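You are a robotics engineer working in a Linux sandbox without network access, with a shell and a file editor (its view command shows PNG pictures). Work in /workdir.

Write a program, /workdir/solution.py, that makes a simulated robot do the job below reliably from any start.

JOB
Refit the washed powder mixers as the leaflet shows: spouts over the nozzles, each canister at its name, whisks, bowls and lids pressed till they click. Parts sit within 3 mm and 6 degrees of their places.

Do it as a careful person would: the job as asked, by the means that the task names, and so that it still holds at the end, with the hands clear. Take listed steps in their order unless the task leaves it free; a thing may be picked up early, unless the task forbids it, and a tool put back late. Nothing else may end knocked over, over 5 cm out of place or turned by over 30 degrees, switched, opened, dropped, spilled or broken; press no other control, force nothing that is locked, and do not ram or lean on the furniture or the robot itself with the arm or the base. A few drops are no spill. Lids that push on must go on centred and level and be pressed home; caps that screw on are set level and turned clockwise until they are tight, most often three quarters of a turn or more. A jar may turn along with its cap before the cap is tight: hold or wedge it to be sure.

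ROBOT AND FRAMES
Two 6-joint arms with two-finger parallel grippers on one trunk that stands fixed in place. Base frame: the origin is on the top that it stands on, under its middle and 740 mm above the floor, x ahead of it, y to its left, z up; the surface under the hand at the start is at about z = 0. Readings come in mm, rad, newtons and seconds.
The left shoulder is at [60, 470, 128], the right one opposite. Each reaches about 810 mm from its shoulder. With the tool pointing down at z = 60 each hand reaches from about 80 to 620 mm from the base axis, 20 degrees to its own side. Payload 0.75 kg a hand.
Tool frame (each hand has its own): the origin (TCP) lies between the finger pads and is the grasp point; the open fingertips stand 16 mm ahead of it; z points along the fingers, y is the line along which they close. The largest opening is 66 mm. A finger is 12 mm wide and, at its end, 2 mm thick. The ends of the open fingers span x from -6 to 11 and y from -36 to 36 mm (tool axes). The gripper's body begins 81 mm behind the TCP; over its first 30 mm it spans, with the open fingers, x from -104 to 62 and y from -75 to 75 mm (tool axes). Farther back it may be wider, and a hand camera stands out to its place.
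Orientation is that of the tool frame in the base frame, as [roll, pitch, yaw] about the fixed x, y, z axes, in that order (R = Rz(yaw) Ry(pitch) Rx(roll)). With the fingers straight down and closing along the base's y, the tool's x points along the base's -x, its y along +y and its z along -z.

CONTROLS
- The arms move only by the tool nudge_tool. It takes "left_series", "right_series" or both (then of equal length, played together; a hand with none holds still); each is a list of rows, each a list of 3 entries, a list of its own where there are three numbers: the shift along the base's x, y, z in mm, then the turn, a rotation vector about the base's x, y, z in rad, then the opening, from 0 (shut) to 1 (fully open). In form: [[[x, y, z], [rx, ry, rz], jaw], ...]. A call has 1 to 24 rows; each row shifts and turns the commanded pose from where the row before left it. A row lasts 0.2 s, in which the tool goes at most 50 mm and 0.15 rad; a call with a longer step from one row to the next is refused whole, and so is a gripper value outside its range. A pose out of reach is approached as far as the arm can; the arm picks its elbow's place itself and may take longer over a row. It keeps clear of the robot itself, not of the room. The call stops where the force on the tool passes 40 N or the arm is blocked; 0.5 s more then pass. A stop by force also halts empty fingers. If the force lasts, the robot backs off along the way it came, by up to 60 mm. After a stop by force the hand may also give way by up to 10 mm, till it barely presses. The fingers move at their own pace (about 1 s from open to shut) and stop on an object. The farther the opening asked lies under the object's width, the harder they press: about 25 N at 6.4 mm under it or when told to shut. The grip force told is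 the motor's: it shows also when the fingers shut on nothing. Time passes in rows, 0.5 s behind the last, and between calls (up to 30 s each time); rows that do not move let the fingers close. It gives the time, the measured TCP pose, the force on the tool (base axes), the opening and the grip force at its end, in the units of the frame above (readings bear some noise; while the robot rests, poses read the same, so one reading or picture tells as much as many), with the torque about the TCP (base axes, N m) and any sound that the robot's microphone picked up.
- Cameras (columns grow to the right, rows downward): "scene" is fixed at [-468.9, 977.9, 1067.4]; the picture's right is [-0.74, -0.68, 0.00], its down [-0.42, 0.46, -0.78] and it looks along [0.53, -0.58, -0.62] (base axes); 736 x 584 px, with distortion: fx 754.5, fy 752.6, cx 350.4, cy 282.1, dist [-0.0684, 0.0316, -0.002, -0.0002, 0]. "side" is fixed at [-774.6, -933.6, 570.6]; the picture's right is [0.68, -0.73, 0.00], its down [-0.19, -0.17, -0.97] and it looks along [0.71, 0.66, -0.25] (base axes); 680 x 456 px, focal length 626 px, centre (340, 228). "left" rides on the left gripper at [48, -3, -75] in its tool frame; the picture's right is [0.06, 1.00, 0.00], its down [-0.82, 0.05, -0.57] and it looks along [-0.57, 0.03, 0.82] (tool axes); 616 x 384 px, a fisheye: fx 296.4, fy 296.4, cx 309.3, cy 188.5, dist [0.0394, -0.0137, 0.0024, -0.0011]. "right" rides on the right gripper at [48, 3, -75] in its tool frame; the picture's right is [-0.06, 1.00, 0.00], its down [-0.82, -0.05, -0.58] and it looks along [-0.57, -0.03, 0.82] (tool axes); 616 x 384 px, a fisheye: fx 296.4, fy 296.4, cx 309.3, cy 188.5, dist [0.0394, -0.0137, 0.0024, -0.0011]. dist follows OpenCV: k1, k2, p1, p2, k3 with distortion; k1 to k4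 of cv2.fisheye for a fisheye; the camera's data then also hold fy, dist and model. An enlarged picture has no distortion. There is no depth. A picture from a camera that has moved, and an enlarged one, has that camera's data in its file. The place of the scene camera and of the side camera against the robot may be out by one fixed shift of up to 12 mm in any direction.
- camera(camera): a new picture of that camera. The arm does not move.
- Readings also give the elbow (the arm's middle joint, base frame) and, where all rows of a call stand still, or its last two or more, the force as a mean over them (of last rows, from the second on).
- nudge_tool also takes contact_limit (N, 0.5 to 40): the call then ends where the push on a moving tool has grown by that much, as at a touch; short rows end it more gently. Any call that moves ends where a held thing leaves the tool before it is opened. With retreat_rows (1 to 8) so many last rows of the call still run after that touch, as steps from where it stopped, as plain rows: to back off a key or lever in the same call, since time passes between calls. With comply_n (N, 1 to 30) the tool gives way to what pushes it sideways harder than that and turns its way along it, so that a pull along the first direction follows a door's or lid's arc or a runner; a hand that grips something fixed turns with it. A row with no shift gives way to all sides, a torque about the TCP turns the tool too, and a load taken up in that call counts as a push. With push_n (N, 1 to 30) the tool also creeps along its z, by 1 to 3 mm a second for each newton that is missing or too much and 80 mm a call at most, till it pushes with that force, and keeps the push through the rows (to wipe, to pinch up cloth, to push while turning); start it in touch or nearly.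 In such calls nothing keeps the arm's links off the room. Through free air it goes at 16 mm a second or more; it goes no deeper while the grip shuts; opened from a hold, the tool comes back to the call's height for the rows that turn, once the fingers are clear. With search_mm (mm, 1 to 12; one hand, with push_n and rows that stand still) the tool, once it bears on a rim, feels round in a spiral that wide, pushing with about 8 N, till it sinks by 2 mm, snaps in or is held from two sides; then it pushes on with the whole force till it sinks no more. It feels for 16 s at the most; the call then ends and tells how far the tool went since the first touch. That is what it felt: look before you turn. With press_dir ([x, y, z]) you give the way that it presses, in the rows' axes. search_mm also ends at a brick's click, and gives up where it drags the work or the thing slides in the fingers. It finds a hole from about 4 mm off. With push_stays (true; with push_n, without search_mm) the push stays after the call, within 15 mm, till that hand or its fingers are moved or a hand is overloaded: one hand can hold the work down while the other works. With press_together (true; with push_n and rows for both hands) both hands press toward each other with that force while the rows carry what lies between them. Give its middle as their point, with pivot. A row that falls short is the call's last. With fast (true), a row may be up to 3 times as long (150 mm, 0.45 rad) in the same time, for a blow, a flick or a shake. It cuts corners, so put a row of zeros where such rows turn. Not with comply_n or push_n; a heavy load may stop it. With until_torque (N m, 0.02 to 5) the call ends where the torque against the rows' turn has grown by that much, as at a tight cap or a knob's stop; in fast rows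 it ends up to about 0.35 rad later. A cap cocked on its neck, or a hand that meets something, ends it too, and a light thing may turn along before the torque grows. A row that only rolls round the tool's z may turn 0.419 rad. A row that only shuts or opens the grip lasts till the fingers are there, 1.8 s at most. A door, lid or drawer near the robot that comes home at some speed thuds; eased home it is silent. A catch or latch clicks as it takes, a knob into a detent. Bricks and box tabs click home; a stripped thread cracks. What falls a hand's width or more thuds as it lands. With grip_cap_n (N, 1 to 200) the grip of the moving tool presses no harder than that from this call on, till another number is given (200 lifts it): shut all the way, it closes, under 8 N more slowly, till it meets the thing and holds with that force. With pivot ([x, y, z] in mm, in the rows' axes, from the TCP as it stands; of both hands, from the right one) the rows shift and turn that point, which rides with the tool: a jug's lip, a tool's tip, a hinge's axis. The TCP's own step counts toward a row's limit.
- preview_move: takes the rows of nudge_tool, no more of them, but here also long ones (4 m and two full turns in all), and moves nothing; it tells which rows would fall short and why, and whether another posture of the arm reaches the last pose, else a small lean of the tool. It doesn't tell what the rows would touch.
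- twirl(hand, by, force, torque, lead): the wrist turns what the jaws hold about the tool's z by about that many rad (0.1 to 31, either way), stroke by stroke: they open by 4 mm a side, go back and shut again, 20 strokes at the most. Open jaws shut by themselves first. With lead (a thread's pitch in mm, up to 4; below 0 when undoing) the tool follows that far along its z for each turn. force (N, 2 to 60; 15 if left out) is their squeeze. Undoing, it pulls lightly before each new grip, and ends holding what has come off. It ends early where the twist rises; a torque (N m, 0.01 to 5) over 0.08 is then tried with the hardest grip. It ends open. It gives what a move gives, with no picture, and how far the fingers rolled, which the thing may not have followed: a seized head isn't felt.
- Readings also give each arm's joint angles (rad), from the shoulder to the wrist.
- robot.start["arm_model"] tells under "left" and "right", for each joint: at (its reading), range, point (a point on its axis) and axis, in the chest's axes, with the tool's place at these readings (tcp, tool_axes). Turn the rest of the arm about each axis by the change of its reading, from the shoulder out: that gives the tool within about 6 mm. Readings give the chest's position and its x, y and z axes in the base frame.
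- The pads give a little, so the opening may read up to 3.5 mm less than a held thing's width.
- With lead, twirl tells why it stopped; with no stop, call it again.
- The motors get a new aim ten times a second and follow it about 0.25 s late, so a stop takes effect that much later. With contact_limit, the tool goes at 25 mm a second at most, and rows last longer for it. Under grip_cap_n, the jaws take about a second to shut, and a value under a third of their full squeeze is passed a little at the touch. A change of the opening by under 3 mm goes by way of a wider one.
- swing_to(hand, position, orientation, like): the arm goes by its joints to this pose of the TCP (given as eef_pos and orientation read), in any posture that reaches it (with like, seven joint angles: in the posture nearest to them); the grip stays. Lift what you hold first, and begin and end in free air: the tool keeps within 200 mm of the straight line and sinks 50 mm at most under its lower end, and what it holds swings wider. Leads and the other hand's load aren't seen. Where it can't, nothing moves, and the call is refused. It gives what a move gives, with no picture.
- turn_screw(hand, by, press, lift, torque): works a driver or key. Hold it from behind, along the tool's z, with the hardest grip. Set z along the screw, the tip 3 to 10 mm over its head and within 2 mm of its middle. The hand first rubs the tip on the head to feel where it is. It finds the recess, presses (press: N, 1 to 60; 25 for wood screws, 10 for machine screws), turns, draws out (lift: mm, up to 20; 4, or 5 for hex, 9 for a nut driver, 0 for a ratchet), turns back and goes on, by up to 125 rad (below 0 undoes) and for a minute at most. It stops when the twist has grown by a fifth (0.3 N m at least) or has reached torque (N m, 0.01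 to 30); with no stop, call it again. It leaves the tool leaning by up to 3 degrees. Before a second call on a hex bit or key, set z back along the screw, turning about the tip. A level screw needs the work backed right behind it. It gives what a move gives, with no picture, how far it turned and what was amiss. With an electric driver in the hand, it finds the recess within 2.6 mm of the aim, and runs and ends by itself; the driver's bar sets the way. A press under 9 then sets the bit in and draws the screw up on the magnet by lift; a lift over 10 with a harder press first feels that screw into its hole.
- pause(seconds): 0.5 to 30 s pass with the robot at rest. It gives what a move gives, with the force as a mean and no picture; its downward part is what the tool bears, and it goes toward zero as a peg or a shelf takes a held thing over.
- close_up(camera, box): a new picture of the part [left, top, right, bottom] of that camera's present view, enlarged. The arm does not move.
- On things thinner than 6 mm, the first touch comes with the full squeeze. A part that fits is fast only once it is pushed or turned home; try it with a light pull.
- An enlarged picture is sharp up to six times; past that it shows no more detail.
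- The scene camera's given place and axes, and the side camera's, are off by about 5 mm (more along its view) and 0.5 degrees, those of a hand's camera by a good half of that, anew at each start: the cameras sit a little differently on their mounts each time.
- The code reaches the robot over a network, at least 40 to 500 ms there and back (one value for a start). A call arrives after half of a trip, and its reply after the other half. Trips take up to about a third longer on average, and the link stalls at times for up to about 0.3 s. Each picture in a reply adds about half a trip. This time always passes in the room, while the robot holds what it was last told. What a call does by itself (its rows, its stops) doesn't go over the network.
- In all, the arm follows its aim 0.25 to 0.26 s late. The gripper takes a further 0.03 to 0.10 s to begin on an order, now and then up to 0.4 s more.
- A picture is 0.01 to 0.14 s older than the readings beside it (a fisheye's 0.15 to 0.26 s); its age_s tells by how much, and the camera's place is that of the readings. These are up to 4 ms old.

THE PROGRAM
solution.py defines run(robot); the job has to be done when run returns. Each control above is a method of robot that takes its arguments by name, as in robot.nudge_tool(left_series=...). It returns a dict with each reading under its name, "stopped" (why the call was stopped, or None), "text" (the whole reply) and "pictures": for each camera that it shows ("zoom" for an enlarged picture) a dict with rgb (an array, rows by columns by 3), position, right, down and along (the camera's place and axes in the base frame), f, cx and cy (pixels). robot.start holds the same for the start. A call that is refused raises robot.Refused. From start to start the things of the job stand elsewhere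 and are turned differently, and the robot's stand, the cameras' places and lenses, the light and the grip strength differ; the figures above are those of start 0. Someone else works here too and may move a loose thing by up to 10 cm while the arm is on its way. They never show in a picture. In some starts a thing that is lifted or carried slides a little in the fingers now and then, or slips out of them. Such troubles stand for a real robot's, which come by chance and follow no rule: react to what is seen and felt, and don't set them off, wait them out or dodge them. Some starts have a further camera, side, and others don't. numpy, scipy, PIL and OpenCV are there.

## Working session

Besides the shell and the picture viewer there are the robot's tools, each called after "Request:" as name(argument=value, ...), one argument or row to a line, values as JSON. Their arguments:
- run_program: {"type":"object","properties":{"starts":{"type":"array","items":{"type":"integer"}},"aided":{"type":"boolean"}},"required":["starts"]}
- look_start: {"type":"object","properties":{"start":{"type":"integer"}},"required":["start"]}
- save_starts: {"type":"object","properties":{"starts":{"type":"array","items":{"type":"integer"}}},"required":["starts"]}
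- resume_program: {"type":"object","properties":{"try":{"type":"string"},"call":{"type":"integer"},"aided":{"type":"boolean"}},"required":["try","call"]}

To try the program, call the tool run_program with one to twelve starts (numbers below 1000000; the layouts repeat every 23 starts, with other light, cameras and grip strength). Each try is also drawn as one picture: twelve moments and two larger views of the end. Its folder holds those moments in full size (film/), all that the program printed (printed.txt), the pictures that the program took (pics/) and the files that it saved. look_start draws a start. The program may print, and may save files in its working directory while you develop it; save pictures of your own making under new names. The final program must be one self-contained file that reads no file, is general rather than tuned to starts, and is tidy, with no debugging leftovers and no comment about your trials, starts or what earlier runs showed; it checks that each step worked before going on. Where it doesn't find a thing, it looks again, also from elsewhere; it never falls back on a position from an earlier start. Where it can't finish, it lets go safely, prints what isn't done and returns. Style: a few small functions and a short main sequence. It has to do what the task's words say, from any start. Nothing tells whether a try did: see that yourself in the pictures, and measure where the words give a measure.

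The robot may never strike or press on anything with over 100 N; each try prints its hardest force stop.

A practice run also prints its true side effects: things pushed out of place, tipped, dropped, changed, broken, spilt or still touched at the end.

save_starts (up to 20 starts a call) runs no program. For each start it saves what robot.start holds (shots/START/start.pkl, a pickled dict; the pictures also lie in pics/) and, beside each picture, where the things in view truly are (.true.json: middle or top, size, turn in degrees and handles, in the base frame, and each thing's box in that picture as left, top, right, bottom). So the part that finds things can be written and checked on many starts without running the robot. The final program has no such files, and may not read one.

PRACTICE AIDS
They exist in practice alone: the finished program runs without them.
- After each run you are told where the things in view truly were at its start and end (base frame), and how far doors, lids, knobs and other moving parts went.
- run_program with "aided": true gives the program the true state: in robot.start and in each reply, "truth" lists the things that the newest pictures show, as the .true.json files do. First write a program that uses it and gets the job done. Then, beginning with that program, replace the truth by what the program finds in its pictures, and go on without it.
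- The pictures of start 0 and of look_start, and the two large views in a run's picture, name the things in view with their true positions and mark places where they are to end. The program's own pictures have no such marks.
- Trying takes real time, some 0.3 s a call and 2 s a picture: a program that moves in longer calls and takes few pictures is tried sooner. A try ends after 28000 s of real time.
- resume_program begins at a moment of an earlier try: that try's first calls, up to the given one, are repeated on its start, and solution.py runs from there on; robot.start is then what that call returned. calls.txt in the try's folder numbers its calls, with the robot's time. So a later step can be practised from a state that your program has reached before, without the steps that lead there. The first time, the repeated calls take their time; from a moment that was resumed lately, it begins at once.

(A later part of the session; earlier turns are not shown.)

Request:
run_program(
  starts=[164,165,166,167,168,169,170,171,172,173,174,175],
)

```text
start 164: the program ran to its end; ended at 1267 s after 512 calls; force stops 0; side effects: none; picture: runs/038_start164/film.png
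truly, at the start (base frame, mm): bowl seal middle [100.0, -110.0, 5.0], turned 89.0 degrees; drink nozzle middle [101.0, -108.0, 14.0], turned -14.0 degrees; steam trap middle [548.0, 5.0, 10.0], turned 177.0 degrees; matcha canister middle [326.0, -449.0, 50.0], turned 116.0 degrees; bowl seal middle [245.0, 328.0, 5.0], turned -108.0 degrees; drink nozzle middle [84.0, -221.0, 17.0], turned -133.0 degrees; steam trap middle [201.0, 130.0, 10.0], turned 133.0 degrees; cocoa canister middle [419.0, 393.0, 50.0], turned -117.0 degrees; whisk wheel middle [234.0, -64.0, 13.0], turned 120.0 degrees; mixer bowl middle [364.0, -189.0, 31.0], turned 105.0 degrees; canister lid middle [554.0, -229.0, 14.0], turned -11.0 degrees; whisk wheel middle [265.0, 420.0, 13.0], turned -54.0 degrees; mixer bowl middle [371.0, -320.0, 31.0], turned -76.0 degrees; canister lid middle [443.0, 225.0, 14.0], turned 159.0 degrees; nozzle stand middle [255.0, -215.0, 11.0], turned -90.0 degrees; mixer leaflet middle [646.0, 287.0, 133.0], turned -90.0 degrees
truly, at the end (base frame, mm): bowl seal middle [315.0, -55.0, 60.0], turned 12.0 degrees; drink nozzle middle [264.0, 56.0, 31.0], turned -33.0 degrees; steam trap middle [315.0, -55.0, 119.0], turned 178.0 degrees; matcha canister middle [390.0, 55.0, 190.0], turned -90.0 degrees; bowl seal middle [315.0, 55.0, 60.0], turned -77.0 degrees; drink nozzle middle [263.0, -56.0, 31.0], turned -35.0 degrees; steam trap middle [316.0, 55.0, 119.0], turned -176.0 degrees; cocoa canister middle [390.0, -55.0, 190.0], turned -90.0 degrees; whisk wheel middle [315.0, -55.0, 79.0], turned 92.0 degrees; mixer bowl middle [301.0, 55.0, 86.0], turned -90.0 degrees; canister lid middle [417.0, -55.0, 247.0], turned -90.0 degrees; mixer bowl middle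 [301.0, -55.0, 86.0], turned -89.0 degrees; canister lid middle [416.0, 55.0, 247.0], turned -89.0 degrees; nozzle stand middle [255.0, -215.0, 11.0], turned -90.0 degrees
Trying again: the lid is not where it was

start 165: the program ran to its end; ended at 1033 s after 440 calls; force stops 0; side effects: none; picture: runs/038_start165/film.png
truly, at the start (base frame, mm): bowl seal middle [229.0, 270.0, 5.0], turned 104.0 degrees; drink nozzle middle [243.0, -238.0, 17.0], turned 56.0 degrees; steam trap middle [20.0, 135.0, 10.0], turned 95.0 degrees; matcha canister middle [461.0, -353.0, 50.0], turned -142.0 degrees; bowl seal middle [359.0, 192.0, 5.0], turned -161.0 degrees; drink nozzle middle [117.0, -135.0, 25.0], turned 119.0 degrees; steam trap middle [347.0, 271.0, 10.0], turned -99.0 degrees; cocoa canister middle [215.0, 475.0, 50.0], turned 178.0 degrees; whisk wheel middle [155.0, 49.0, 13.0], turned 48.0 degrees; mixer bowl middle [298.0, -91.0, 31.0], turned -103.0 degrees; canister lid middle [557.0, -113.0, 14.0], turned -48.0 degrees; whisk wheel middle [400.0, 389.0, 13.0], turned 142.0 degrees; mixer bowl middle [359.0, -206.0, 31.0], turned -104.0 degrees; canister lid middle [462.0, 240.0, 14.0], turned 175.0 degrees; nozzle stand middle [101.0, -97.0, 11.0], turned -87.0 degrees
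truly, at the end (base frame, mm): bowl seal middle [265.0, 105.0, 60.0], turned 167.0 degrees; drink nozzle middle [213.0, -5.0, 31.0], turned -173.0 degrees; steam trap middle [265.0, -5.0, 119.0], turned 1.0 degrees; matcha canister middle [340.0, 105.0, 190.0], turned -90.0 degrees; bowl seal middle [265.0, -5.0, 60.0], turned -42.0 degrees; drink nozzle middle [214.0, 105.0, 31.0], turned -154.0 degrees; steam trap middle [265.0, 105.0, 119.0], turned -88.0 degrees; cocoa canister middle [341.0, -5.0, 190.0], turned -90.0 degrees; whisk wheel middle [265.0, -5.0, 78.0], turned -26.0 degrees; mixer bowl middle [251.0, 105.0, 86.0], turned -90.0 degrees; canister lid middle [368.0, -5.0, 247.0], turned -90.0 degrees; whisk wheel middle [266.0, 105.0, 79.0], turned 148.0 degrees; mixer bowl middle [251.0, -5.0, 86.0], turned -91.0 degrees; canister lid middle [367.0, 105.0, 247.0], turned -90.0 degrees; mixer leaflet middle [626.0, 393.0, 133.0], turned -89.0 degrees
Trying again: the hand was stopped: stopped in row 9 (left hand): the held thing left the tool; the commanded pose is now the measured one

start 166: the program ran to its end; ended at 1153 s after 488 calls; force stops 0; side effects: none; picture: runs/038_start166/film.png
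truly, at the start (base frame, mm): bowl seal middle [318.0, 231.0, 5.0], turned 41.0 degrees; drink nozzle middle [198.0, -115.0, 17.0], turned -137.0 degrees; steam trap middle [408.0, 214.0, 10.0], turned -113.0 degrees; matcha canister middle [362.0, -488.0, 50.0], turned -164.0 degrees; bowl seal middle [495.0, 343.0, 5.0], turned -144.0 degrees; drink nozzle middle [66.0, -88.0, 17.0], turned -29.0 degrees; steam trap middle [579.0, -44.0, 10.0], turned 169.0 degrees; cocoa canister middle [448.0, 465.0, 50.0], turned 113.0 degrees; whisk wheel middle [192.0, 68.0, 13.0], turned 3.0 degrees; mixer bowl middle [369.0, -192.0, 31.0], turned -76.0 degrees; canister lid middle [583.0, -154.0, 14.0], turned -170.0 degrees; whisk wheel middle [186.0, 135.0, 13.0], turned 142.0 degrees; mixer bowl middle [357.0, -303.0, 31.0], turned -72.0 degrees; canister lid middle [510.0, 146.0, 14.0], turned -160.0 degrees; nozzle stand middle [255.0, -215.0, 11.0], turned -90.0 degrees; mixer leaflet middle [686.0, 328.0, 133.0], turned -91.0 degrees
truly, at the end (base frame, mm): bowl seal middle [315.0, -55.0, 60.0], turned -116.0 degrees; drink nozzle middle [264.0, -54.0, 31.0], turned -34.0 degrees; steam trap middle [315.0, 56.0, 119.0], turned -94.0 degrees; matcha canister middle [390.0, 56.0, 190.0], turned -90.0 degrees; bowl seal middle [315.0, 55.0, 60.0], turned -123.0 degrees; drink nozzle middle [262.0, 54.0, 31.0], turned -111.0 degrees; steam trap middle [314.0, -55.0, 119.0], turned 114.0 degrees; cocoa canister middle [390.0, -55.0, 190.0], turned -90.0 degrees; whisk wheel middle [315.0, -55.0, 78.0], turned -67.0 degrees; mixer bowl middle [301.0, 55.0, 86.0], turned -90.0 degrees; canister lid middle [417.0, -55.0, 247.0], turned 90.0 degrees; whisk wheel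 middle [315.0, 55.0, 78.0], turned -142.0 degrees; mixer bowl middle [301.0, -55.0, 86.0], turned -90.0 degrees; canister lid middle [416.0, 56.0, 247.0], turned -90.0 degrees; nozzle stand middle [255.0, -215.0, 11.0], turned -90.0 degrees
Trying again: the lid is not where it was

start 167: the program ran to its end; ended at 1031 s after 447 calls; force stops 0; side effects: none; picture: runs/038_start167/film.png
truly, at the start (base frame, mm): bowl seal middle [217.0, 39.0, 5.0], turned 93.0 degrees; drink nozzle middle [120.0, -138.0, 17.0], turned -43.0 degrees; steam trap middle [548.0, 103.0, 10.0], turned -172.0 degrees; matcha canister middle [351.0, -394.0, 50.0], turned -96.0 degrees; bowl seal middle [284.0, 232.0, 5.0], turned -94.0 degrees; drink nozzle middle [107.0, -182.0, 17.0], turned -7.0 degrees; steam trap middle [507.0, 379.0, 10.0], turned 107.0 degrees; cocoa canister middle [237.0, 495.0, 50.0], turned 3.0 degrees; whisk wheel middle [359.0, 260.0, 13.0], turned 108.0 degrees; mixer bowl middle [355.0, -140.0, 31.0], turned 104.0 degrees; canister lid middle [552.0, -37.0, 14.0], turned -15.0 degrees; whisk wheel middle [188.0, 104.0, 13.0], turned -99.0 degrees; mixer bowl middle [327.0, -270.0, 31.0], turned -83.0 degrees; canister lid middle [373.0, 380.0, 14.0], turned -91.0 degrees; nozzle stand middle [255.0, -165.0, 11.0], turned -90.0 degrees
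truly, at the end (base frame, mm): bowl seal middle [315.0, -5.0, 60.0], turned 103.0 degrees; drink nozzle middle [263.0, 104.0, 31.0], turned 45.0 degrees; steam trap middle [315.0, -6.0, 119.0], turned -165.0 degrees; matcha canister middle [390.0, 106.0, 190.0], turned -90.0 degrees; bowl seal middle [315.0, 105.0, 60.0], turned -70.0 degrees; drink nozzle middle [264.0, -5.0, 31.0], turned 91.0 degrees; steam trap middle [314.0, 106.0, 119.0], turned 96.0 degrees; cocoa canister middle [391.0, -5.0, 190.0], turned -90.0 degrees; whisk wheel middle [315.0, 105.0, 78.0], turned 147.0 degrees; mixer bowl middle [301.0, 105.0, 86.0], turned -91.0 degrees; canister lid middle [417.0, -5.0, 247.0], turned -90.0 degrees; whisk wheel middle [316.0, -5.0, 79.0], turned -169.0 degrees; mixer bowl middle [301.0, -5.0, 86.0], turned -91.0 degrees; canister lid middle [416.0, 106.0, 247.0], turned 90.0 degrees; mixer leaflet middle [680.0, 410.0, 133.0], turned -92.0 degrees
Trying again: the seal is not where it was

start 168: the program ran to its end; ended at 1321 s after 548 calls; force stops 0; side effects: none; picture: runs/038_start168/film.png
truly, at the start (base frame, mm): bowl seal middle [126.0, 87.0, 5.0], turned -163.0 degrees; drink nozzle middle [117.0, -87.0, 25.0], turned 17.0 degrees; steam trap middle [158.0, 192.0, 10.0], turned 92.0 degrees; matcha canister middle [367.0, -354.0, 50.0], turned -89.0 degrees; bowl seal middle [362.0, 226.0, 5.0], turned 129.0 degrees; drink nozzle middle [111.0, -214.0, 17.0], turned -95.0 degrees; steam trap middle [253.0, 225.0, 10.0], turned 45.0 degrees; cocoa canister middle [421.0, 425.0, 50.0], turned 123.0 degrees; whisk wheel middle [535.0, 18.0, 13.0], turned 159.0 degrees; mixer bowl middle [262.0, -132.0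, 31.0], turned -94.0 degrees; canister lid middle [546.0, -111.0, 14.0], turned 142.0 degrees; whisk wheel middle [218.0, 435.0, 13.0], turned 109.0 degrees; mixer bowl middle [333.0, -241.0, 31.0], turned -112.0 degrees; canister lid middle [474.0, 194.0, 14.0], turned -171.0 degrees; nozzle stand middle [111.0, -86.0, 11.0], turned -59.0 degrees
truly, at the end (base frame, mm): bowl seal middle [265.0, -5.0, 60.0], turned 127.0 degrees; drink nozzle middle [213.0, 105.0, 31.0], turned 112.0 degrees; steam trap middle [265.0, -4.0, 119.0], turned 21.0 degrees; matcha canister middle [341.0, 105.0, 190.0], turned -90.0 degrees; bowl seal middle [265.0, 105.0, 60.0], turned 165.0 degrees; drink nozzle middle [213.0, -6.0, 31.0], turned -3.0 degrees; steam trap middle [265.0, 105.0, 119.0], turned 35.0 degrees; cocoa canister middle [421.0, 425.0, 50.0], turned 123.0 degrees; whisk wheel middle [265.0, -5.0, 78.0], turned -92.0 degrees; mixer bowl middle [251.0, 105.0, 86.0], turned -90.0 degrees; canister lid middle [546.0, -111.0, 14.0], turned 142.0 degrees; whisk wheel middle [265.0, 105.0, 78.0], turned -19.0 degrees; mixer bowl middle [251.0, -5.0, 86.0], turned -89.0 degrees; canister lid middle [474.0, 194.0, 14.0], turned -171.0 degrees; mixer leaflet middle [638.0, 414.0, 133.0], turned -90.0 degrees
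Trying again: the seal is not where it was
Trying again: the bowl did not come up
Trying again: a cocoa canister cannot be found
Trying again: a cocoa canister cannot be found
Trying again: a cocoa canister cannot be found
Trying again: a cocoa canister cannot be found
Giving up: a cocoa canister cannot be found
Not done: 1 cocoa canister still to be fitted
Not done: 2 lid still to be fitted

start 169: the program ran to its end; ended at 1208 s after 519 calls; force stops 0; side effects: none; picture: runs/038_start169/film.png
truly, at the start (base frame, mm): bowl seal middle [335.0, 375.0, 5.0], turned 35.0 degrees; drink nozzle middle [201.0, -85.0, 17.0], turned -171.0 degrees; steam trap middle [204.0, 80.0, 10.0], turned -175.0 degrees; matcha canister middle [394.0, -412.0, 50.0], turned 74.0 degrees; bowl seal middle [578.0, 67.0, 5.0], turned -177.0 degrees; drink nozzle middle [125.0, -209.0, 17.0], turned -148.0 degrees; steam trap middle [465.0, 383.0, 10.0], turned 3.0 degrees; cocoa canister middle [333.0, 456.0, 50.0], turned -92.0 degrees; whisk wheel middle [295.0, 165.0, 13.0], turned -164.0 degrees; mixer bowl middle [359.0, -174.0, 31.0], turned 179.0 degrees; canister lid middle [590.0, -43.0, 14.0], turned 34.0 degrees; whisk wheel middle [362.0, 228.0, 13.0], turned 137.0 degrees; mixer bowl middle [403.0, -301.0, 31.0], turned -96.0 degrees; canister lid middle [505.0, 239.0, 14.0], turned -1.0 degrees; nozzle stand middle [255.0, -215.0, 11.0], turned -90.0 degrees
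truly, at the end (base frame, mm): bowl seal middle [315.0, 55.0, 60.0], turned -34.0 degrees; drink nozzle middle [262.0, 55.0, 31.0], turned -107.0 degrees; steam trap middle [315.0, -55.0, 119.0], turned -174.0 degrees; matcha canister middle [390.0, 55.0, 190.0], turned -90.0 degrees; bowl seal middle [315.0, -55.0, 60.0], turned 11.0 degrees; drink nozzle middle [263.0, -55.0, 31.0], turned -40.0 degrees; steam trap middle [315.0, 55.0, 119.0], turned -8.0 degrees; cocoa canister middle [390.0, -55.0, 190.0], turned -90.0 degrees; whisk wheel middle [315.0, -55.0, 78.0], turned -156.0 degrees; mixer bowl middle [301.0, 55.0, 86.0], turned -90.0 degrees; canister lid middle [416.0, -54.0, 247.0], turned -90.0 degrees; whisk wheel middle [315.0, 55.0, 78.0], turned -177.0 degrees; mixer bowl middle [301.0, -55.0, 86.0], turned -90.0 degrees; canister lid middle [417.0, 55.0, 247.0], turned 90.0 degrees; nozzle stand middle [255.0, -215.0, 11.0], turned -90.0 degrees; mixer leaflet middle [661.0, 340.0, 133.0], turned -91.0 degrees
Trying again: the hand was stopped on its way: stopped in row 8 (right hand): the held thing left the tool; the commanded pose is now the measured one

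start 170: the program ran to its end; ended at 1206 s after 442 calls; force stops 0; side effects: none; picture: runs/038_start170/film.png
truly, at the start (base frame, mm): bowl seal middle [144.0, 3.0, 5.0], turned -55.0 degrees; drink nozzle middle [186.0, -130.0, 25.0], turned 134.0 degrees; steam trap middle [622.0, -28.0, 10.0], turned -144.0 degrees; matcha canister middle [276.0, -463.0, 50.0], turned 96.0 degrees; bowl seal middle [224.0, 75.0, 5.0], turned -152.0 degrees; drink nozzle middle [216.0, -312.0, 17.0], turned 43.0 degrees; steam trap middle [353.0, 200.0, 10.0], turned -35.0 degrees; cocoa canister middle [377.0, 387.0, 50.0], turned -108.0 degrees; whisk wheel middle [228.0, -54.0, 13.0], turned 77.0 degrees; mixer bowl middle [350.0, -190.0, 31.0], turned -84.0 degrees; canister lid middle [529.0, -263.0, 14.0], turned -100.0 degrees; whisk wheel middle [220.0, 322.0, 13.0], turned 122.0 degrees; mixer bowl middle [319.0, -287.0, 31.0], turned -78.0 degrees; canister lid middle [514.0, 217.0, 14.0], turned 8.0 degrees; mixer leaflet middle [679.0, 330.0, 133.0], turned -87.0 degrees; nozzle stand middle [165.0, -166.0, 11.0], turned -85.0 degrees
truly, at the end (base frame, mm): bowl seal middle [315.0, -54.0, 60.0], turned -134.0 degrees; drink nozzle middle [262.0, 55.0, 31.0], turned 73.0 degrees; steam trap middle [315.0, -56.0, 119.0], turned 119.0 degrees; matcha canister middle [391.0, 55.0, 190.0], turned -90.0 degrees; bowl seal middle [315.0, 55.0, 60.0], turned -115.0 degrees; drink nozzle middle [262.0, -56.0, 31.0], turned 180.0 degrees; steam trap middle [315.0, 56.0, 119.0], turned -27.0 degrees; cocoa canister middle [391.0, -55.0, 190.0], turned -90.0 degrees; whisk wheel middle [315.0, -55.0, 78.0], turned 63.0 degrees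; mixer bowl middle [301.0, 55.0, 86.0], turned -90.0 degrees; canister lid middle [417.0, -55.0, 247.0], turned -90.0 degrees; whisk wheel middle [316.0, 55.0, 79.0], turned -171.0 degrees; mixer bowl middle [301.0, -55.0, 86.0], turned -89.0 degrees; canister lid middle [418.0, 55.0, 247.0], turned 90.0 degrees
Trying again: the hand was stopped on its way: stopped in row 9 (left hand): the held thing left the tool; the commanded pose is now the measured one

start 171: the program ran to its end; ended at 920 s after 395 calls; force stops 0; side effects: none; picture: runs/038_start171/film.png
truly, at the start (base frame, mm): bowl seal middle [113.0, -6.0, 5.0], turned -138.0 degrees; drink nozzle middle [195.0, -176.0, 17.0], turned 46.0 degrees; steam trap middle [190.0, 374.0, 10.0], turned 71.0 degrees; matcha canister middle [309.0, -500.0, 50.0], turned 62.0 degrees; bowl seal middle [360.0, 157.0, 5.0], turned 90.0 degrees; drink nozzle middle [248.0, -246.0, 17.0], turned -139.0 degrees; steam trap middle [440.0, 248.0, 10.0], turned -87.0 degrees; cocoa canister middle [187.0, 245.0, 50.0], turned -58.0 degrees; whisk wheel middle [124.0, -132.0, 13.0], turned 52.0 degrees; mixer bowl middle [338.0, -239.0, 31.0], turned -90.0 degrees; canister lid middle [589.0, -166.0, 14.0], turned -77.0 degrees; whisk wheel middle [488.0, 341.0, 13.0], turned -8.0 degrees; mixer bowl middle [337.0, -337.0, 31.0], turned -94.0 degrees; canister lid middle [466.0, 142.0, 14.0], turned -3.0 degrees; nozzle stand middle [205.0, -265.0, 11.0], turned -90.0 degrees; mixer leaflet middle [629.0, 295.0, 133.0], turned -90.0 degrees
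truly, at the end (base frame, mm): bowl seal middle [265.0, -105.0, 60.0], turned 87.0 degrees; drink nozzle middle [214.0, 4.0, 31.0], turned 159.0 degrees; steam trap middle [265.0, 5.0, 119.0], turned 109.0 degrees; matcha canister middle [341.0, 5.0, 190.0], turned -90.0 degrees; bowl seal middle [265.0, 5.0, 60.0], turned 148.0 degrees; drink nozzle middle [214.0, -105.0, 31.0], turned 10.0 degrees; steam trap middle [265.0, -106.0, 119.0], turned 141.0 degrees; cocoa canister middle [340.0, -104.0, 190.0], turned -90.0 degrees; whisk wheel middle [265.0, -105.0, 78.0], turned -18.0 degrees; mixer bowl middle [251.0, 5.0, 86.0], turned -90.0 degrees; canister lid middle [366.0, -104.0, 247.0], turned -90.0 degrees; whisk wheel middle [265.0, 5.0, 78.0], turned 13.0 degrees; mixer bowl middle [251.0, -105.0, 86.0], turned -90.0 degrees; canister lid middle [367.0, 5.0, 247.0], turned -90.0 degrees; nozzle stand middle [205.0, -265.0, 11.0], turned -90.0 degrees; mixer leaflet middle [629.0, 295.0, 133.0], turned -90.0 degrees

start 172: the program ran to its end; ended at 1337 s after 558 calls; force stops 0; side effects: none; picture: runs/038_start172/film.png
truly, at the start (base frame, mm): bowl seal middle [194.0, 10.0, 5.0], turned -2.0 degrees; drink nozzle middle [142.0, -196.0, 17.0], turned -90.0 degrees; steam trap middle [330.0, 203.0, 10.0], turned 112.0 degrees; matcha canister middle [294.0, -445.0, 50.0], turned -145.0 degrees; bowl seal middle [179.0, 84.0, 5.0], turned 106.0 degrees; drink nozzle middle [267.0, -265.0, 25.0], turned -17.0 degrees; steam trap middle [503.0, 372.0, 10.0], turned 177.0 degrees; cocoa canister middle [306.0, 426.0, 50.0], turned -23.0 degrees; whisk wheel middle [169.0, -85.0, 13.0], turned 9.0 degrees; mixer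 bowl middle [375.0, -157.0, 31.0], turned -157.0 degrees; canister lid middle [609.0, -144.0, 14.0], turned 89.0 degrees; whisk wheel middle [419.0, 322.0, 13.0], turned -137.0 degrees; mixer bowl middle [388.0, -296.0, 31.0], turned -115.0 degrees; canister lid middle [501.0, 214.0, 14.0], turned -6.0 degrees; nozzle stand middle [264.0, -216.0, 11.0], turned -83.0 degrees; mixer leaflet middle [682.0, 328.0, 133.0], turned -90.0 degrees
truly, at the end (base frame, mm): bowl seal middle [315.0, -55.0, 60.0], turned -33.0 degrees; drink nozzle middle [263.0, 55.0, 31.0], turned -170.0 degrees; steam trap middle [315.0, -55.0, 119.0], turned 152.0 degrees; matcha canister middle [390.0, 56.0, 190.0], turned -90.0 degrees; bowl seal middle [315.0, 55.0, 60.0], turned -178.0 degrees; drink nozzle middle [263.0, -55.0, 31.0], turned 118.0 degrees; steam trap middle [314.0, 55.0, 119.0], turned 176.0 degrees; cocoa canister middle [391.0, -55.0, 190.0], turned -90.0 degrees; whisk wheel middle [315.0, -55.0, 78.0], turned -66.0 degrees; mixer bowl middle [301.0, 55.0, 86.0], turned -90.0 degrees; canister lid middle [418.0, -55.0, 247.0], turned 91.0 degrees; whisk wheel middle [316.0, 55.0, 79.0], turned -119.0 degrees; mixer bowl middle [301.0, -55.0, 86.0], turned -90.0 degrees; canister lid middle [417.0, 56.0, 247.0], turned 90.0 degrees; nozzle stand middle [264.0, -216.0, 11.0], turned -83.0 degrees
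Trying again: the hand was stopped on its way: stopped in row 10 (left hand): the held thing left the tool; the commanded pose is now the measured one
Trying again: a cocoa canister cannot be found

start 173: the program ran to its end; ended at 1038 s after 455 calls; force stops 0; side effects: none; picture: runs/038_start173/film.png
truly, at the start (base frame, mm): bowl seal middle [229.0, 73.0, 5.0], turned -113.0 degrees; drink nozzle middle [203.0, -83.0, 17.0], turned -169.0 degrees; steam trap middle [199.0, -13.0, 10.0], turned 31.0 degrees; matcha canister middle [282.0, -362.0, 50.0], turned 125.0 degrees; bowl seal middle [118.0, 234.0, 5.0], turned 49.0 degrees; drink nozzle middle [125.0, -163.0, 17.0], turned 165.0 degrees; steam trap middle [212.0, 436.0, 10.0], turned -172.0 degrees; cocoa canister middle [362.0, 497.0, 50.0], turned 113.0 degrees; whisk wheel middle [158.0, 141.0, 13.0], turned 147.0 degrees; mixer bowl middle [408.0, -132.0, 31.0], turned -54.0 degrees; canister lid middle [544.0, -232.0, 14.0], turned -161.0 degrees; whisk wheel middle [440.0, 217.0, 13.0], turned 157.0 degrees; mixer bowl middle [365.0, -233.0, 31.0], turned -84.0 degrees; canister lid middle [519.0, 293.0, 14.0], turned 6.0 degrees; nozzle stand middle [255.0, -165.0, 11.0], turned -90.0 degrees
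truly, at the end (base frame, mm): bowl seal middle [315.0, -5.0, 60.0], turned -115.0 degrees; drink nozzle middle [264.0, 104.0, 31.0], turned -102.0 degrees; steam trap middle [315.0, -4.0, 119.0], turned 18.0 degrees; matcha canister middle [390.0, 105.0, 190.0], turned -90.0 degrees; bowl seal middle [315.0, 105.0, 60.0], turned 125.0 degrees; drink nozzle middle [262.0, -6.0, 31.0], turned -92.0 degrees; steam trap middle [315.0, 105.0, 119.0], turned -169.0 degrees; cocoa canister middle [390.0, -6.0, 190.0], turned -90.0 degrees; whisk wheel middle [315.0, -5.0, 78.0], turned -137.0 degrees; mixer bowl middle [301.0, 105.0, 86.0], turned -90.0 degrees; canister lid middle [416.0, -6.0, 247.0], turned 90.0 degrees; whisk wheel middle [315.0, 105.0, 78.0], turned -58.0 degrees; mixer bowl middle [301.0, -5.0, 86.0], turned -90.0 degrees; canister lid middle [417.0, 105.0, 247.0], turned 91.0 degrees; mixer leaflet middle [684.0, 412.0, 133.0], turned -90.0 degrees

start 174: the program ran to its end; ended at 1137 s after 483 calls; force stops 0; side effects: none; picture: runs/038_start174/film.png
truly, at the start (base frame, mm): bowl seal middle [118.0, -143.0, 5.0], turned 119.0 degrees; drink nozzle middle [244.0, -173.0, 25.0], turned 85.0 degrees; steam trap middle [202.0, 495.0, 10.0], turned 145.0 degrees; matcha canister middle [452.0, -311.0, 50.0], turned 0.0 degrees; bowl seal middle [121.0, 111.0, 5.0], turned 3.0 degrees; drink nozzle middle [219.0, -92.0, 17.0], turned 162.0 degrees; steam trap middle [262.0, 258.0, 10.0], turned -96.0 degrees; cocoa canister middle [297.0, 373.0, 50.0], turned 82.0 degrees; whisk wheel middle [185.0, 119.0, 13.0], turned 115.0 degrees; mixer bowl middle [342.0, -113.0, 31.0], turned 65.0 degrees; canister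 lid middle [542.0, -50.0, 14.0], turned 92.0 degrees; whisk wheel middle [45.0, 334.0, 13.0], turned 108.0 degrees; mixer bowl middle [347.0, -214.0, 31.0], turned -100.0 degrees; canister lid middle [446.0, 309.0, 14.0], turned 13.0 degrees; nozzle stand middle [238.0, -178.0, 11.0], turned -87.0 degrees
truly, at the end (base frame, mm): bowl seal middle [265.0, -5.0, 60.0], turned 58.0 degrees; drink nozzle middle [213.0, -5.0, 31.0], turned -156.0 degrees; steam trap middle [264.0, 105.0, 119.0], turned 142.0 degrees; matcha canister middle [340.0, 106.0, 190.0], turned -90.0 degrees; bowl seal middle [265.0, 105.0, 60.0], turned 78.0 degrees; drink nozzle middle [213.0, 106.0, 31.0], turned -73.0 degrees; steam trap middle [265.0, -6.0, 119.0], turned -85.0 degrees; cocoa canister middle [341.0, -5.0, 190.0], turned -90.0 degrees; whisk wheel middle [265.0, -5.0, 78.0], turned 143.0 degrees; mixer bowl middle [251.0, 105.0, 86.0], turned -90.0 degrees; canister lid middle [368.0, -5.0, 247.0], turned 90.0 degrees; whisk wheel middle [265.0, 105.0, 78.0], turned -125.0 degrees; mixer bowl middle [251.0, -5.0, 86.0], turned -90.0 degrees; canister lid middle [366.0, 106.0, 247.0], turned 90.0 degrees; mixer leaflet middle [627.0, 320.0, 133.0], turned -93.0 degrees; nozzle stand middle [238.0, -178.0, 11.0], turned -87.0 degrees
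Trying again: the nozzle is not where it was

start 175: the program ran to its end; ended at 1108 s after 465 calls; force stops 0; side effects: none; picture: runs/038_start175/film.png
truly, at the start (base frame, mm): bowl seal middle [277.0, 226.0, 5.0], turned -173.0 degrees; drink nozzle middle [162.0, -64.0, 17.0], turned 9.0 degrees; steam trap middle [469.0, 388.0, 10.0], turned -93.0 degrees; matcha canister middle [194.0, -380.0, 50.0], turned -19.0 degrees; bowl seal middle [216.0, 254.0, 5.0], turned -176.0 degrees; drink nozzle middle [183.0, -257.0, 17.0], turned 13.0 degrees; steam trap middle [351.0, 383.0, 10.0], turned -108.0 degrees; cocoa canister middle [253.0, 416.0, 50.0], turned 175.0 degrees; whisk wheel middle [470.0, 15.0, 13.0], turned 124.0 degrees; mixer bowl middle [330.0, -115.0, 31.0], turned 103.0 degrees; canister lid middle [496.0, -123.0, 14.0], turned 0.0 degrees; whisk wheel middle [38.0, 203.0, 13.0], turned -145.0 degrees; mixer bowl middle [344.0, -251.0, 31.0], turned -83.0 degrees; canister lid middle [431.0, 227.0, 14.0], turned 98.0 degrees; nozzle stand middle [205.0, -165.0, 11.0], turned -90.0 degrees
truly, at the end (base frame, mm): bowl seal middle [265.0, -5.0, 60.0], turned -147.0 degrees; drink nozzle middle [212.0, 106.0, 31.0], turned -84.0 degrees; steam trap middle [266.0, 105.0, 119.0], turned -74.0 degrees; matcha canister middle [340.0, 105.0, 190.0], turned -90.0 degrees; bowl seal middle [265.0, 105.0, 60.0], turned -123.0 degrees; drink nozzle middle [214.0, -5.0, 31.0], turned 115.0 degrees; steam trap middle [265.0, -4.0, 119.0], turned -82.0 degrees; cocoa canister middle [340.0, -5.0, 190.0], turned -91.0 degrees; whisk wheel middle [266.0, -5.0, 79.0], turned 143.0 degrees; mixer bowl middle [251.0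, 105.0, 86.0], turned -90.0 degrees; canister lid middle [367.0, -5.0, 247.0], turned -90.0 degrees; whisk wheel middle [266.0, 105.0, 79.0], turned -53.0 degrees; mixer bowl middle [251.0, -5.0, 86.0], turned -90.0 degrees; canister lid middle [366.0, 105.0, 247.0], turned -90.0 degrees; mixer leaflet middle [631.0, 371.0, 133.0], turned -89.0 degrees
```

```bash
cd /workdir; cat dev/fshow.py; cat dev/callmap.py; ls runs/038_start168/ ; ls runs/038_start168/pics/*.png | wc -l; ls runs/038_start168/pics/*.png | head -24 | xargs -n1 basename | tr '\n' ' '; echo; ls runs/038_start168/pics/*.png | tail -30 | xargs -n1 basename | tr '\n' ' '; cat dev/post.py | head -60
```

```text
# python3 dev/fshow.py RUN_startS a b step w cols : sheet of a final run's own pictures, by file order
from tools import *
import glob,os,cv2
run=glob.glob(f'runs/{sys.argv[1]}*')[0]
files=sorted(f for f in glob.glob(run+'/pics/*.png'))
a,b,st=map(int,sys.argv[2:5])
files=[f for f in files if a<=int(os.path.basename(f)[:3])<=b][::st]
ims=[(255*(cv2.imread(f)[...,::-1]/255.)**.7).astype(np.uint8) for f in files]
sheet(ims,'pics/a.png',cols=int(sys.argv[6]),w=int(sys.argv[5]),labels=[os.path.basename(f)[:-4] for f in files])
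import sys,glob,os
run=glob.glob(f'runs/{sys.argv[1]}*')[0]; a,b=map(int,sys.argv[2:4])
pics=[os.path.basename(f)[:-4] for f in sorted(glob.glob(run+'/pics/*.png')) if not os.path.basename(f).startswith('000')]
k=0;out=[]
for l in open(run+'/calls.txt'):
    n,t,_,name=l.split()[:4]
    if name in('camera','close_up'):
        if a<=int(pics[k][:3])<=b: out.append(f'\n{n} {t} PIC {pics[k]}:')
        k+=1
    elif k and a<=int(pics[k-1][:3])<=b: out.append(f'{n}({t})')
print(' '.join(out))
calls.txt
film
film.png
pics
printed.txt
solution.py
184
000_left.png 000_right.png 000_scene.png 000_side.png 004_zoom.png 005_left.png 008_left.png 011_left.png 013_left.png 016_left.png 020_left.png 024_left.png 028_zoom.png 029_right.png 032_right.png 035_right.png 037_right.png 041_right.png 044_right.png 048_right.png 052_zoom.png 055_zoom.png 059_left.png 061_left.png 
522_right.png 525_right.png 528_left.png 531_left.png 533_left.png 535_left.png 538_left.png 540_left.png 543_left.png 547_right.png 549_right.png 552_right.png 554_right.png 557_right.png 559_right.png 561_right.png 565_left.png 568_left.png 570_left.png 572_left.png 576_left.png 578_left.png 581_left.png 584_right.png 586_right.png 589_right.png 591_right.png 594_right.png 597_right.png 600_right.png """post mortem helpers"""
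from tools import *; from rec import load
import glob,sol
exec(open('/workdir/dev/x_run.py').read().split('_run=run')[0])
sol.save=lambda b:None
def bench_at(path,n):
    ks=sorted(int(f.split('ck_')[1][:-4]) for f in glob.glob(f'/workdir/runs/{path}/ck_*.pkl'))
    return restore(None,path,max(k for k in ks if k<=n))
_C={}
def calls(path):
    if path not in _C: _C[path]=load(glob.glob(f'/workdir/runs/{path}')[0]+'/calls.pkl')
    return _C[path]
def view_at(path,n,b=None,off=0):
    b=b or bench_at(path,n); C=calls(path); n-=off; name,kw,r=C[n]; arm=b.arms[kw['camera']=='right']; m=n
    while f'{arm.side}_eef_pos' not in C[m][2]: m-=1
    arm.reading=C[m][2]; v=View(list(r['pictures'].values())[0]); v.arm,v.joints,v.gap=arm,arm.joints(),arm.read('finger_gap')
    v.camera,v.screens=arm.tool()@arm.mount,fingers(v.gap).placed(inv(arm.mount)).edgeless()
    return b,arm,v
```

View /workdir/runs/038_start168/film.png

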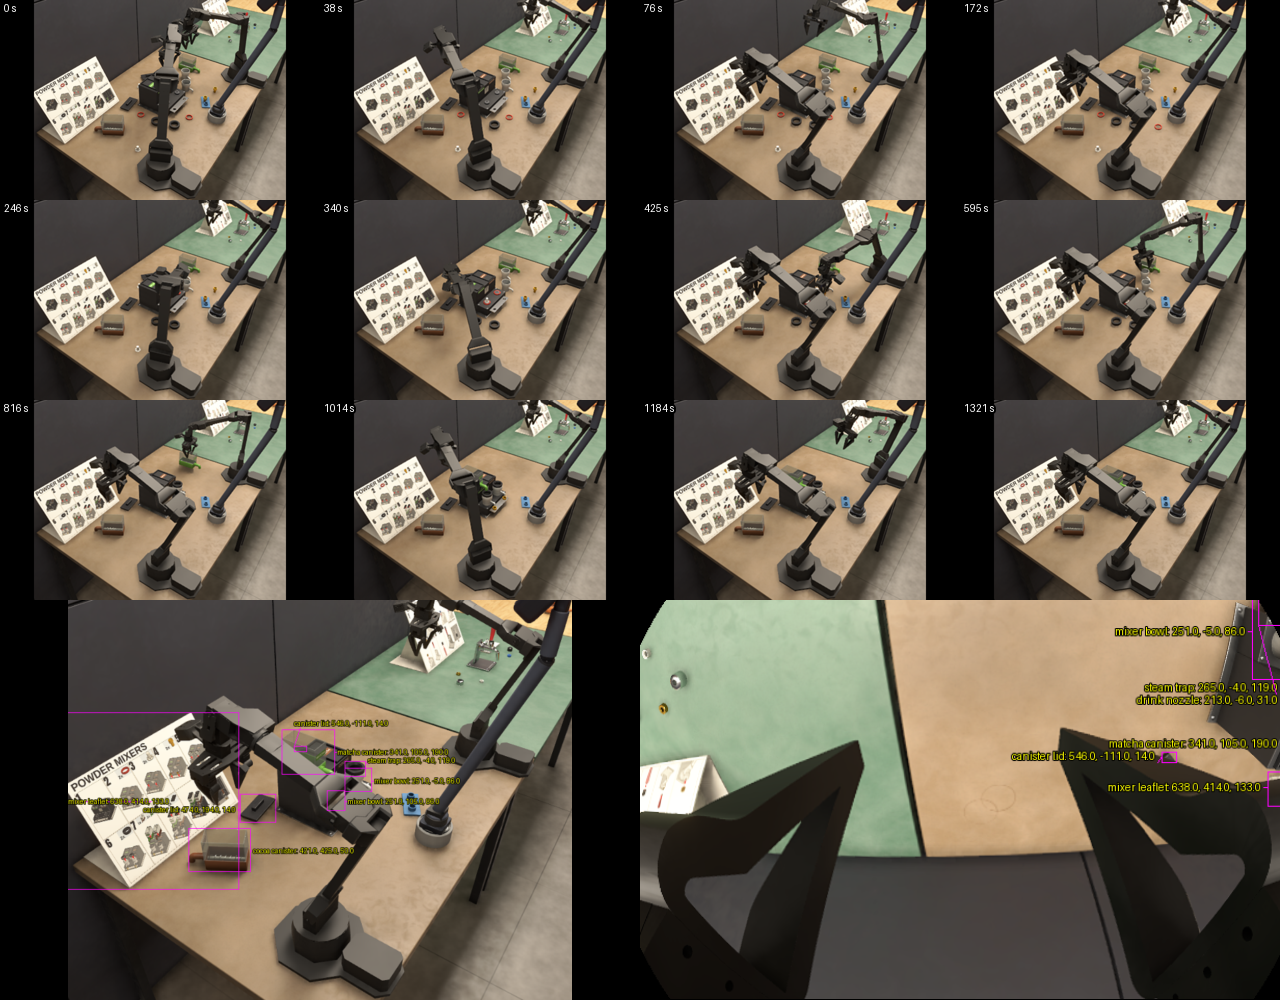

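```bash
cd /workdir; rm -f pics/a.png; python3 dev/fshow.py 038_start168 11 24 1 616 2; cat runs/038_start168/pics/020_left.json | head -c 900
```

```text
{"position": [398.4, 391.0, 411.7], "right": [0.8627, -0.5053, -0.0225], "down": [-0.4807, -0.8329, 0.2743], "along": [-0.1573, -0.2258, -0.9614], "f": 296.4, "cx": 309.3, "cy": 188.5, "fy": 296.4, "dist": [0.0394, -0.0137, 0.0024, -0.0011], "model": "fisheye", "age_s": 0.175}
```

View /workdir/pics/a.png

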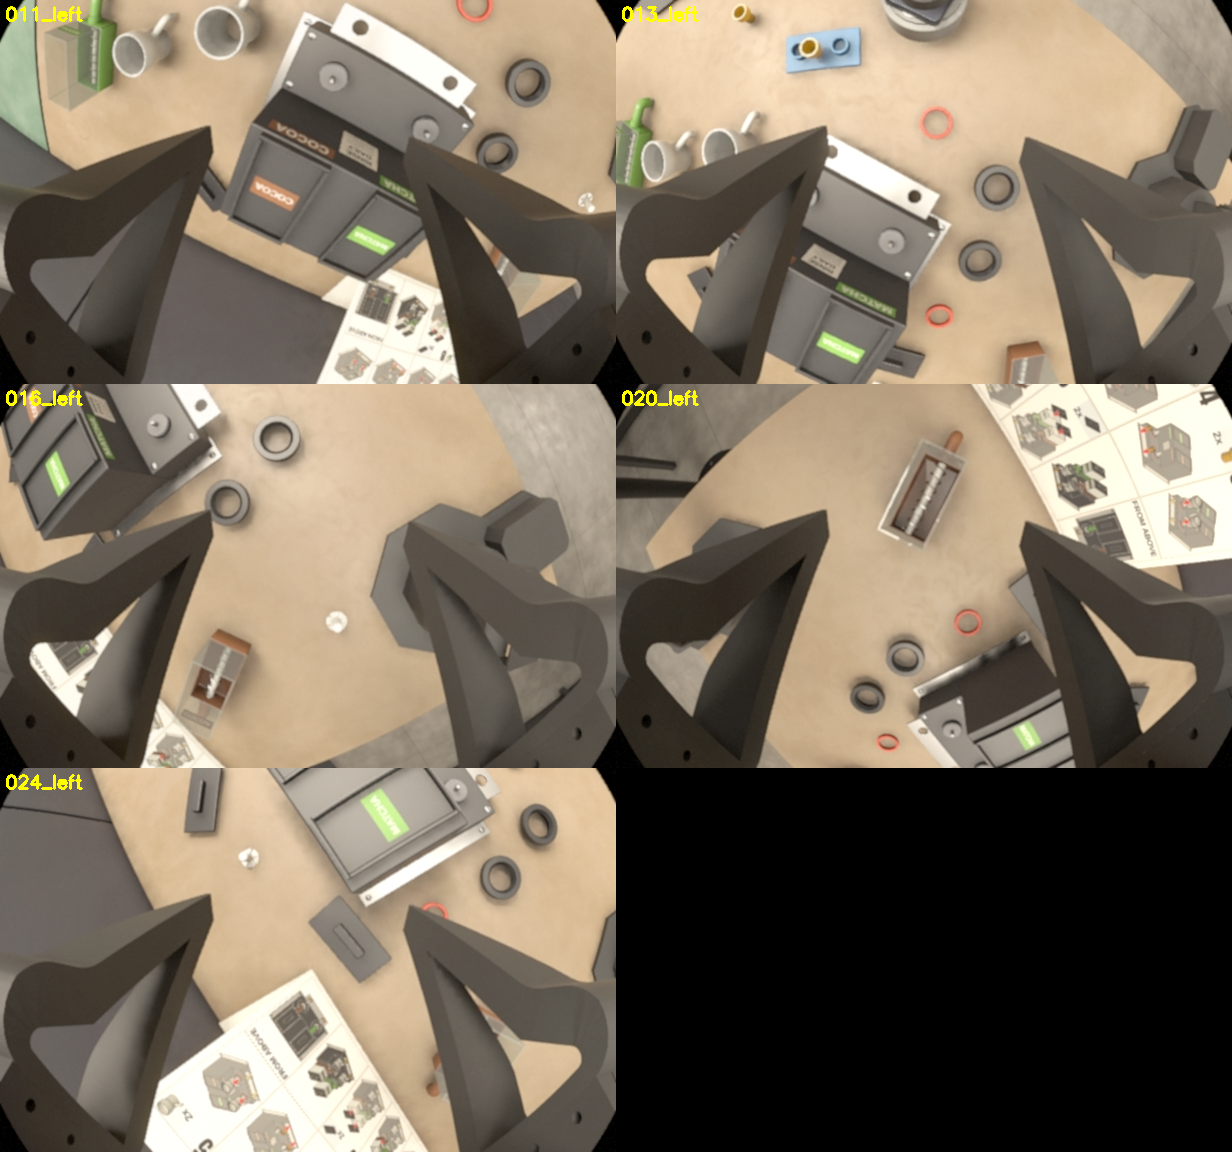

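```bash
cd /workdir; cat dev/x_run.py; echo ------; cat dev/x_survey.py; echo ------; cat dev/surv.py; echo -----; cat dev/rec.py; ls dev/cache | grep -v "look_\|pose_" | head -20; ls dev/cache | wc -l; ls runs/*/calls.pkl | wc -l; df -h . | tail -1
```

```text
import sys,time,pickle,traceback,glob; sys.path.insert(0,'/workdir/dev')
from rec import Recorder
KINDS=[SEAL,WHISK,NOZZLE,BOWL,TRAP,MATCHA,COCOA,LID,STAND,LEAFLET]
def save(b):
    A=[{k:(v.__dict__ if k=='lens' else b.things.index(v) if k=='load' and v else v) for k,v in a.__dict__.items() if k!='robot'} for a in b.arms]
    TH=[{**t.__dict__,'kind':KINDS.index(t.kind)} for t in b.things]
    pickle.dump((A,b.gauge.machine,TH,b.wall,b.area,{KINDS.index(k):v for k,v in b.lost.items()}),open(f'ck_{b.arms[0].robot.n}.pkl','wb'))
def restore(robot,path,n):
    A,M,TH,wall,area,lost=pickle.load(open(glob.glob(f'/workdir/runs/{path}/ck_{n}.pkl')[0],'rb')); b=Bench.__new__(Bench); b.arms=[]; b.things=[]
    if robot: robot.n=n
    b.wall,b.area,b.lost=wall,area,{KINDS[k]:v if isinstance(v,list) else [v] for k,v in lost.items()}
    for d in TH: t=Thing(None,None); t.__dict__.update(d); t.kind=KINDS[d['kind']]; b.things.append(t)
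    for d in A:
        a=Arm.__new__(Arm); a.__dict__.update(d); a.shunned=[]; a.robot=robot; a.lens=View.__new__(View); a.lens.__dict__.update(d['lens']); b.arms.append(a)
        a.load=None if d['load'] is None else b.things[d['load']]
    b.gauge=Gauge(b.arms,M)
    return b
_run=run
def run(robot):
    out=sys.stdout; sys.stdout=open('log.txt','w',buffering=1); t=time.time(); robot=Recorder(robot)
    try:
        if RESUME:
            b=restore(robot,*RESUME); HOOK(b); free_hands(b)
            for kind,lanes in steps(55.0): refit(b,kind,lanes)
            b.clear_for(None)
        else: _run(robot)
    except Exception: print(traceback.format_exc()[-1200:])
    print('END real %.0f cpu %.0f calls %d'%(time.time()-t,time.process_time(),robot.n))
RESUME=None
HOOK=lambda b:None
------
import sys,time,traceback; sys.path.insert(0,'/workdir/dev')
from rec import Recorder
def run(robot):
    sys.stdout=open('log.txt','w',buffering=1); t=time.time(); robot=Recorder(robot); bench=Bench(robot)
    try: survey(bench)
    except Exception: print(traceback.format_exc()[-900:])
    print('real',time.time()-t,robot.n)
------
"""replay the logged surveys -> dev/cache (bench, views)"""
from tools import *; from rec import *
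import sol,glob,os
class Loose:
    """moves jump to the reading before the next picture"""
    Refused=ValueError
        s.calls=[]
        with open(path+'/calls.pkl','rb') as f:
            for _ in range(45):
                try: s.calls.append(pickle.load(f))
                except EOFError: break
        s.start=s.calls[0][2]; s.n=0
    def __getattr__(s,name):
        def call(**kw):
            if name=='nudge_tool':
                while s.n+1<len(s.calls) and s.calls[s.n+1][0]==name: s.n+=1
                return {k:v for k,v in s.calls[s.n][2].items() if 'out of reach' not in k}|{'stopped':None}
            s.n+=1
            while s.calls[s.n][0]!=name: s.n+=1
            return s.calls[s.n][2]
        return call
def get(s,run='019',fresh=False):
    p=f'/workdir/dev/cache/{run}_{s}.pk2'
    if not os.path.exists(p) or fresh:
        b=Bench(Loose(glob.glob(f'/workdir/runs/{run}_start{s}')[0])); old=sol.log,sol.travel; sol.log=lambda *a:None
        sol.travel=lambda arm,T,solids:arm.play([STILL]); b.clear_for=lambda a:None
        V=survey(b); sol.log,sol.travel=old; del b.clear_for; b.gauge.sights=[]
        for a in b.arms: a.robot=None; a.reading={k:v for k,v in a.reading.items() if k!='pictures'}; a.lens.tones=None
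        for v in V: v.tones=v.colours=v.blank=None
        pickle.dump((b,V),open(p,'wb'))
    b,V=pickle.load(open(p,'rb'))
    for v in V: v.tones=cv2.GaussianBlur(v.rgb.astype(np.float32),(0,0),0.8)+12; sort_colours(v,b.gauge.machine)
    return b,V
ST=[1,2,3,4,7,8,10,11,13,16,19,22]
ALL=[(p.split('/')[-1][:3],int(p.split('start')[-1])) for r in ('019','022','025','026','028') for p in sorted(glob.glob(f'/workdir/runs/{r}_start*'))]
if __name__=='__main__':
    for run,s in ALL[int(sys.argv[1])::2]:
        try: b,v=get(s,run); print(run,s,f1(b.gauge.machine[:2,3]),end='; ',flush=True)
        except Exception as e: print(run,s,repr(e)[:40],end='; ')
-----
import pickle,time,copy,zlib
class Recorder:
    """dev only: logs every call"""
    def __init__(s,robot):
        s._r=robot; s.start=robot.start; s.Refused=robot.Refused; s.f=open('calls.pkl','wb'); s.n=0; pickle.dump(('start',{},robot.start),s.f); s.t0=time.time()
    def __getattr__(s,name):
        def call(**kw):
            r=getattr(s._r,name)(**kw); s.n+=1; s.last=r
            pickle.dump((name,kw,r),s.f); s.f.flush(); return r
        return call
def load(path):
    out=[]
    with open(path,'rb') as f:
        while True:
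            try: out.append(pickle.load(f))
            except (EOFError,pickle.UnpicklingError): return out
class End(BaseException): pass
class Replay:
    Refused=ValueError
    def __init__(s,path,strict=True):
        s.calls=load(path if path.endswith('.pkl') else path+'/calls.pkl'); s.start=s.calls[0][2]; s.n=0; s.strict=strict
    def __getattr__(s,name):
        def call(**kw):
            s.n+=1
            while s.n<len(s.calls) and s.calls[s.n][0]!=name:
                if s.strict: raise End(f'diverged at {s.n}: {name} vs {s.calls[s.n][0]}')
                s.n+=1
            if s.n>=len(s.calls): raise End('end of log')
            s.last=s.calls[s.n][2]; return s.last
        return call
019_1.pk2
019_10.pk2
019_11.pk2
019_13.pk2
019_16.pk2
019_19.pk2
019_2.pk2
019_22.pk2
019_3.pk2
019_4.pk2
019_7.pk2
019_8.pk2
022_24.pk2
022_25.pk2
022_27.pk2
022_28.pk2
022_29.pk2
022_31.pk2
022_37.pk2
022_39.pk2
219
103
/dev/vda        252G   30G   52G  37% /
```

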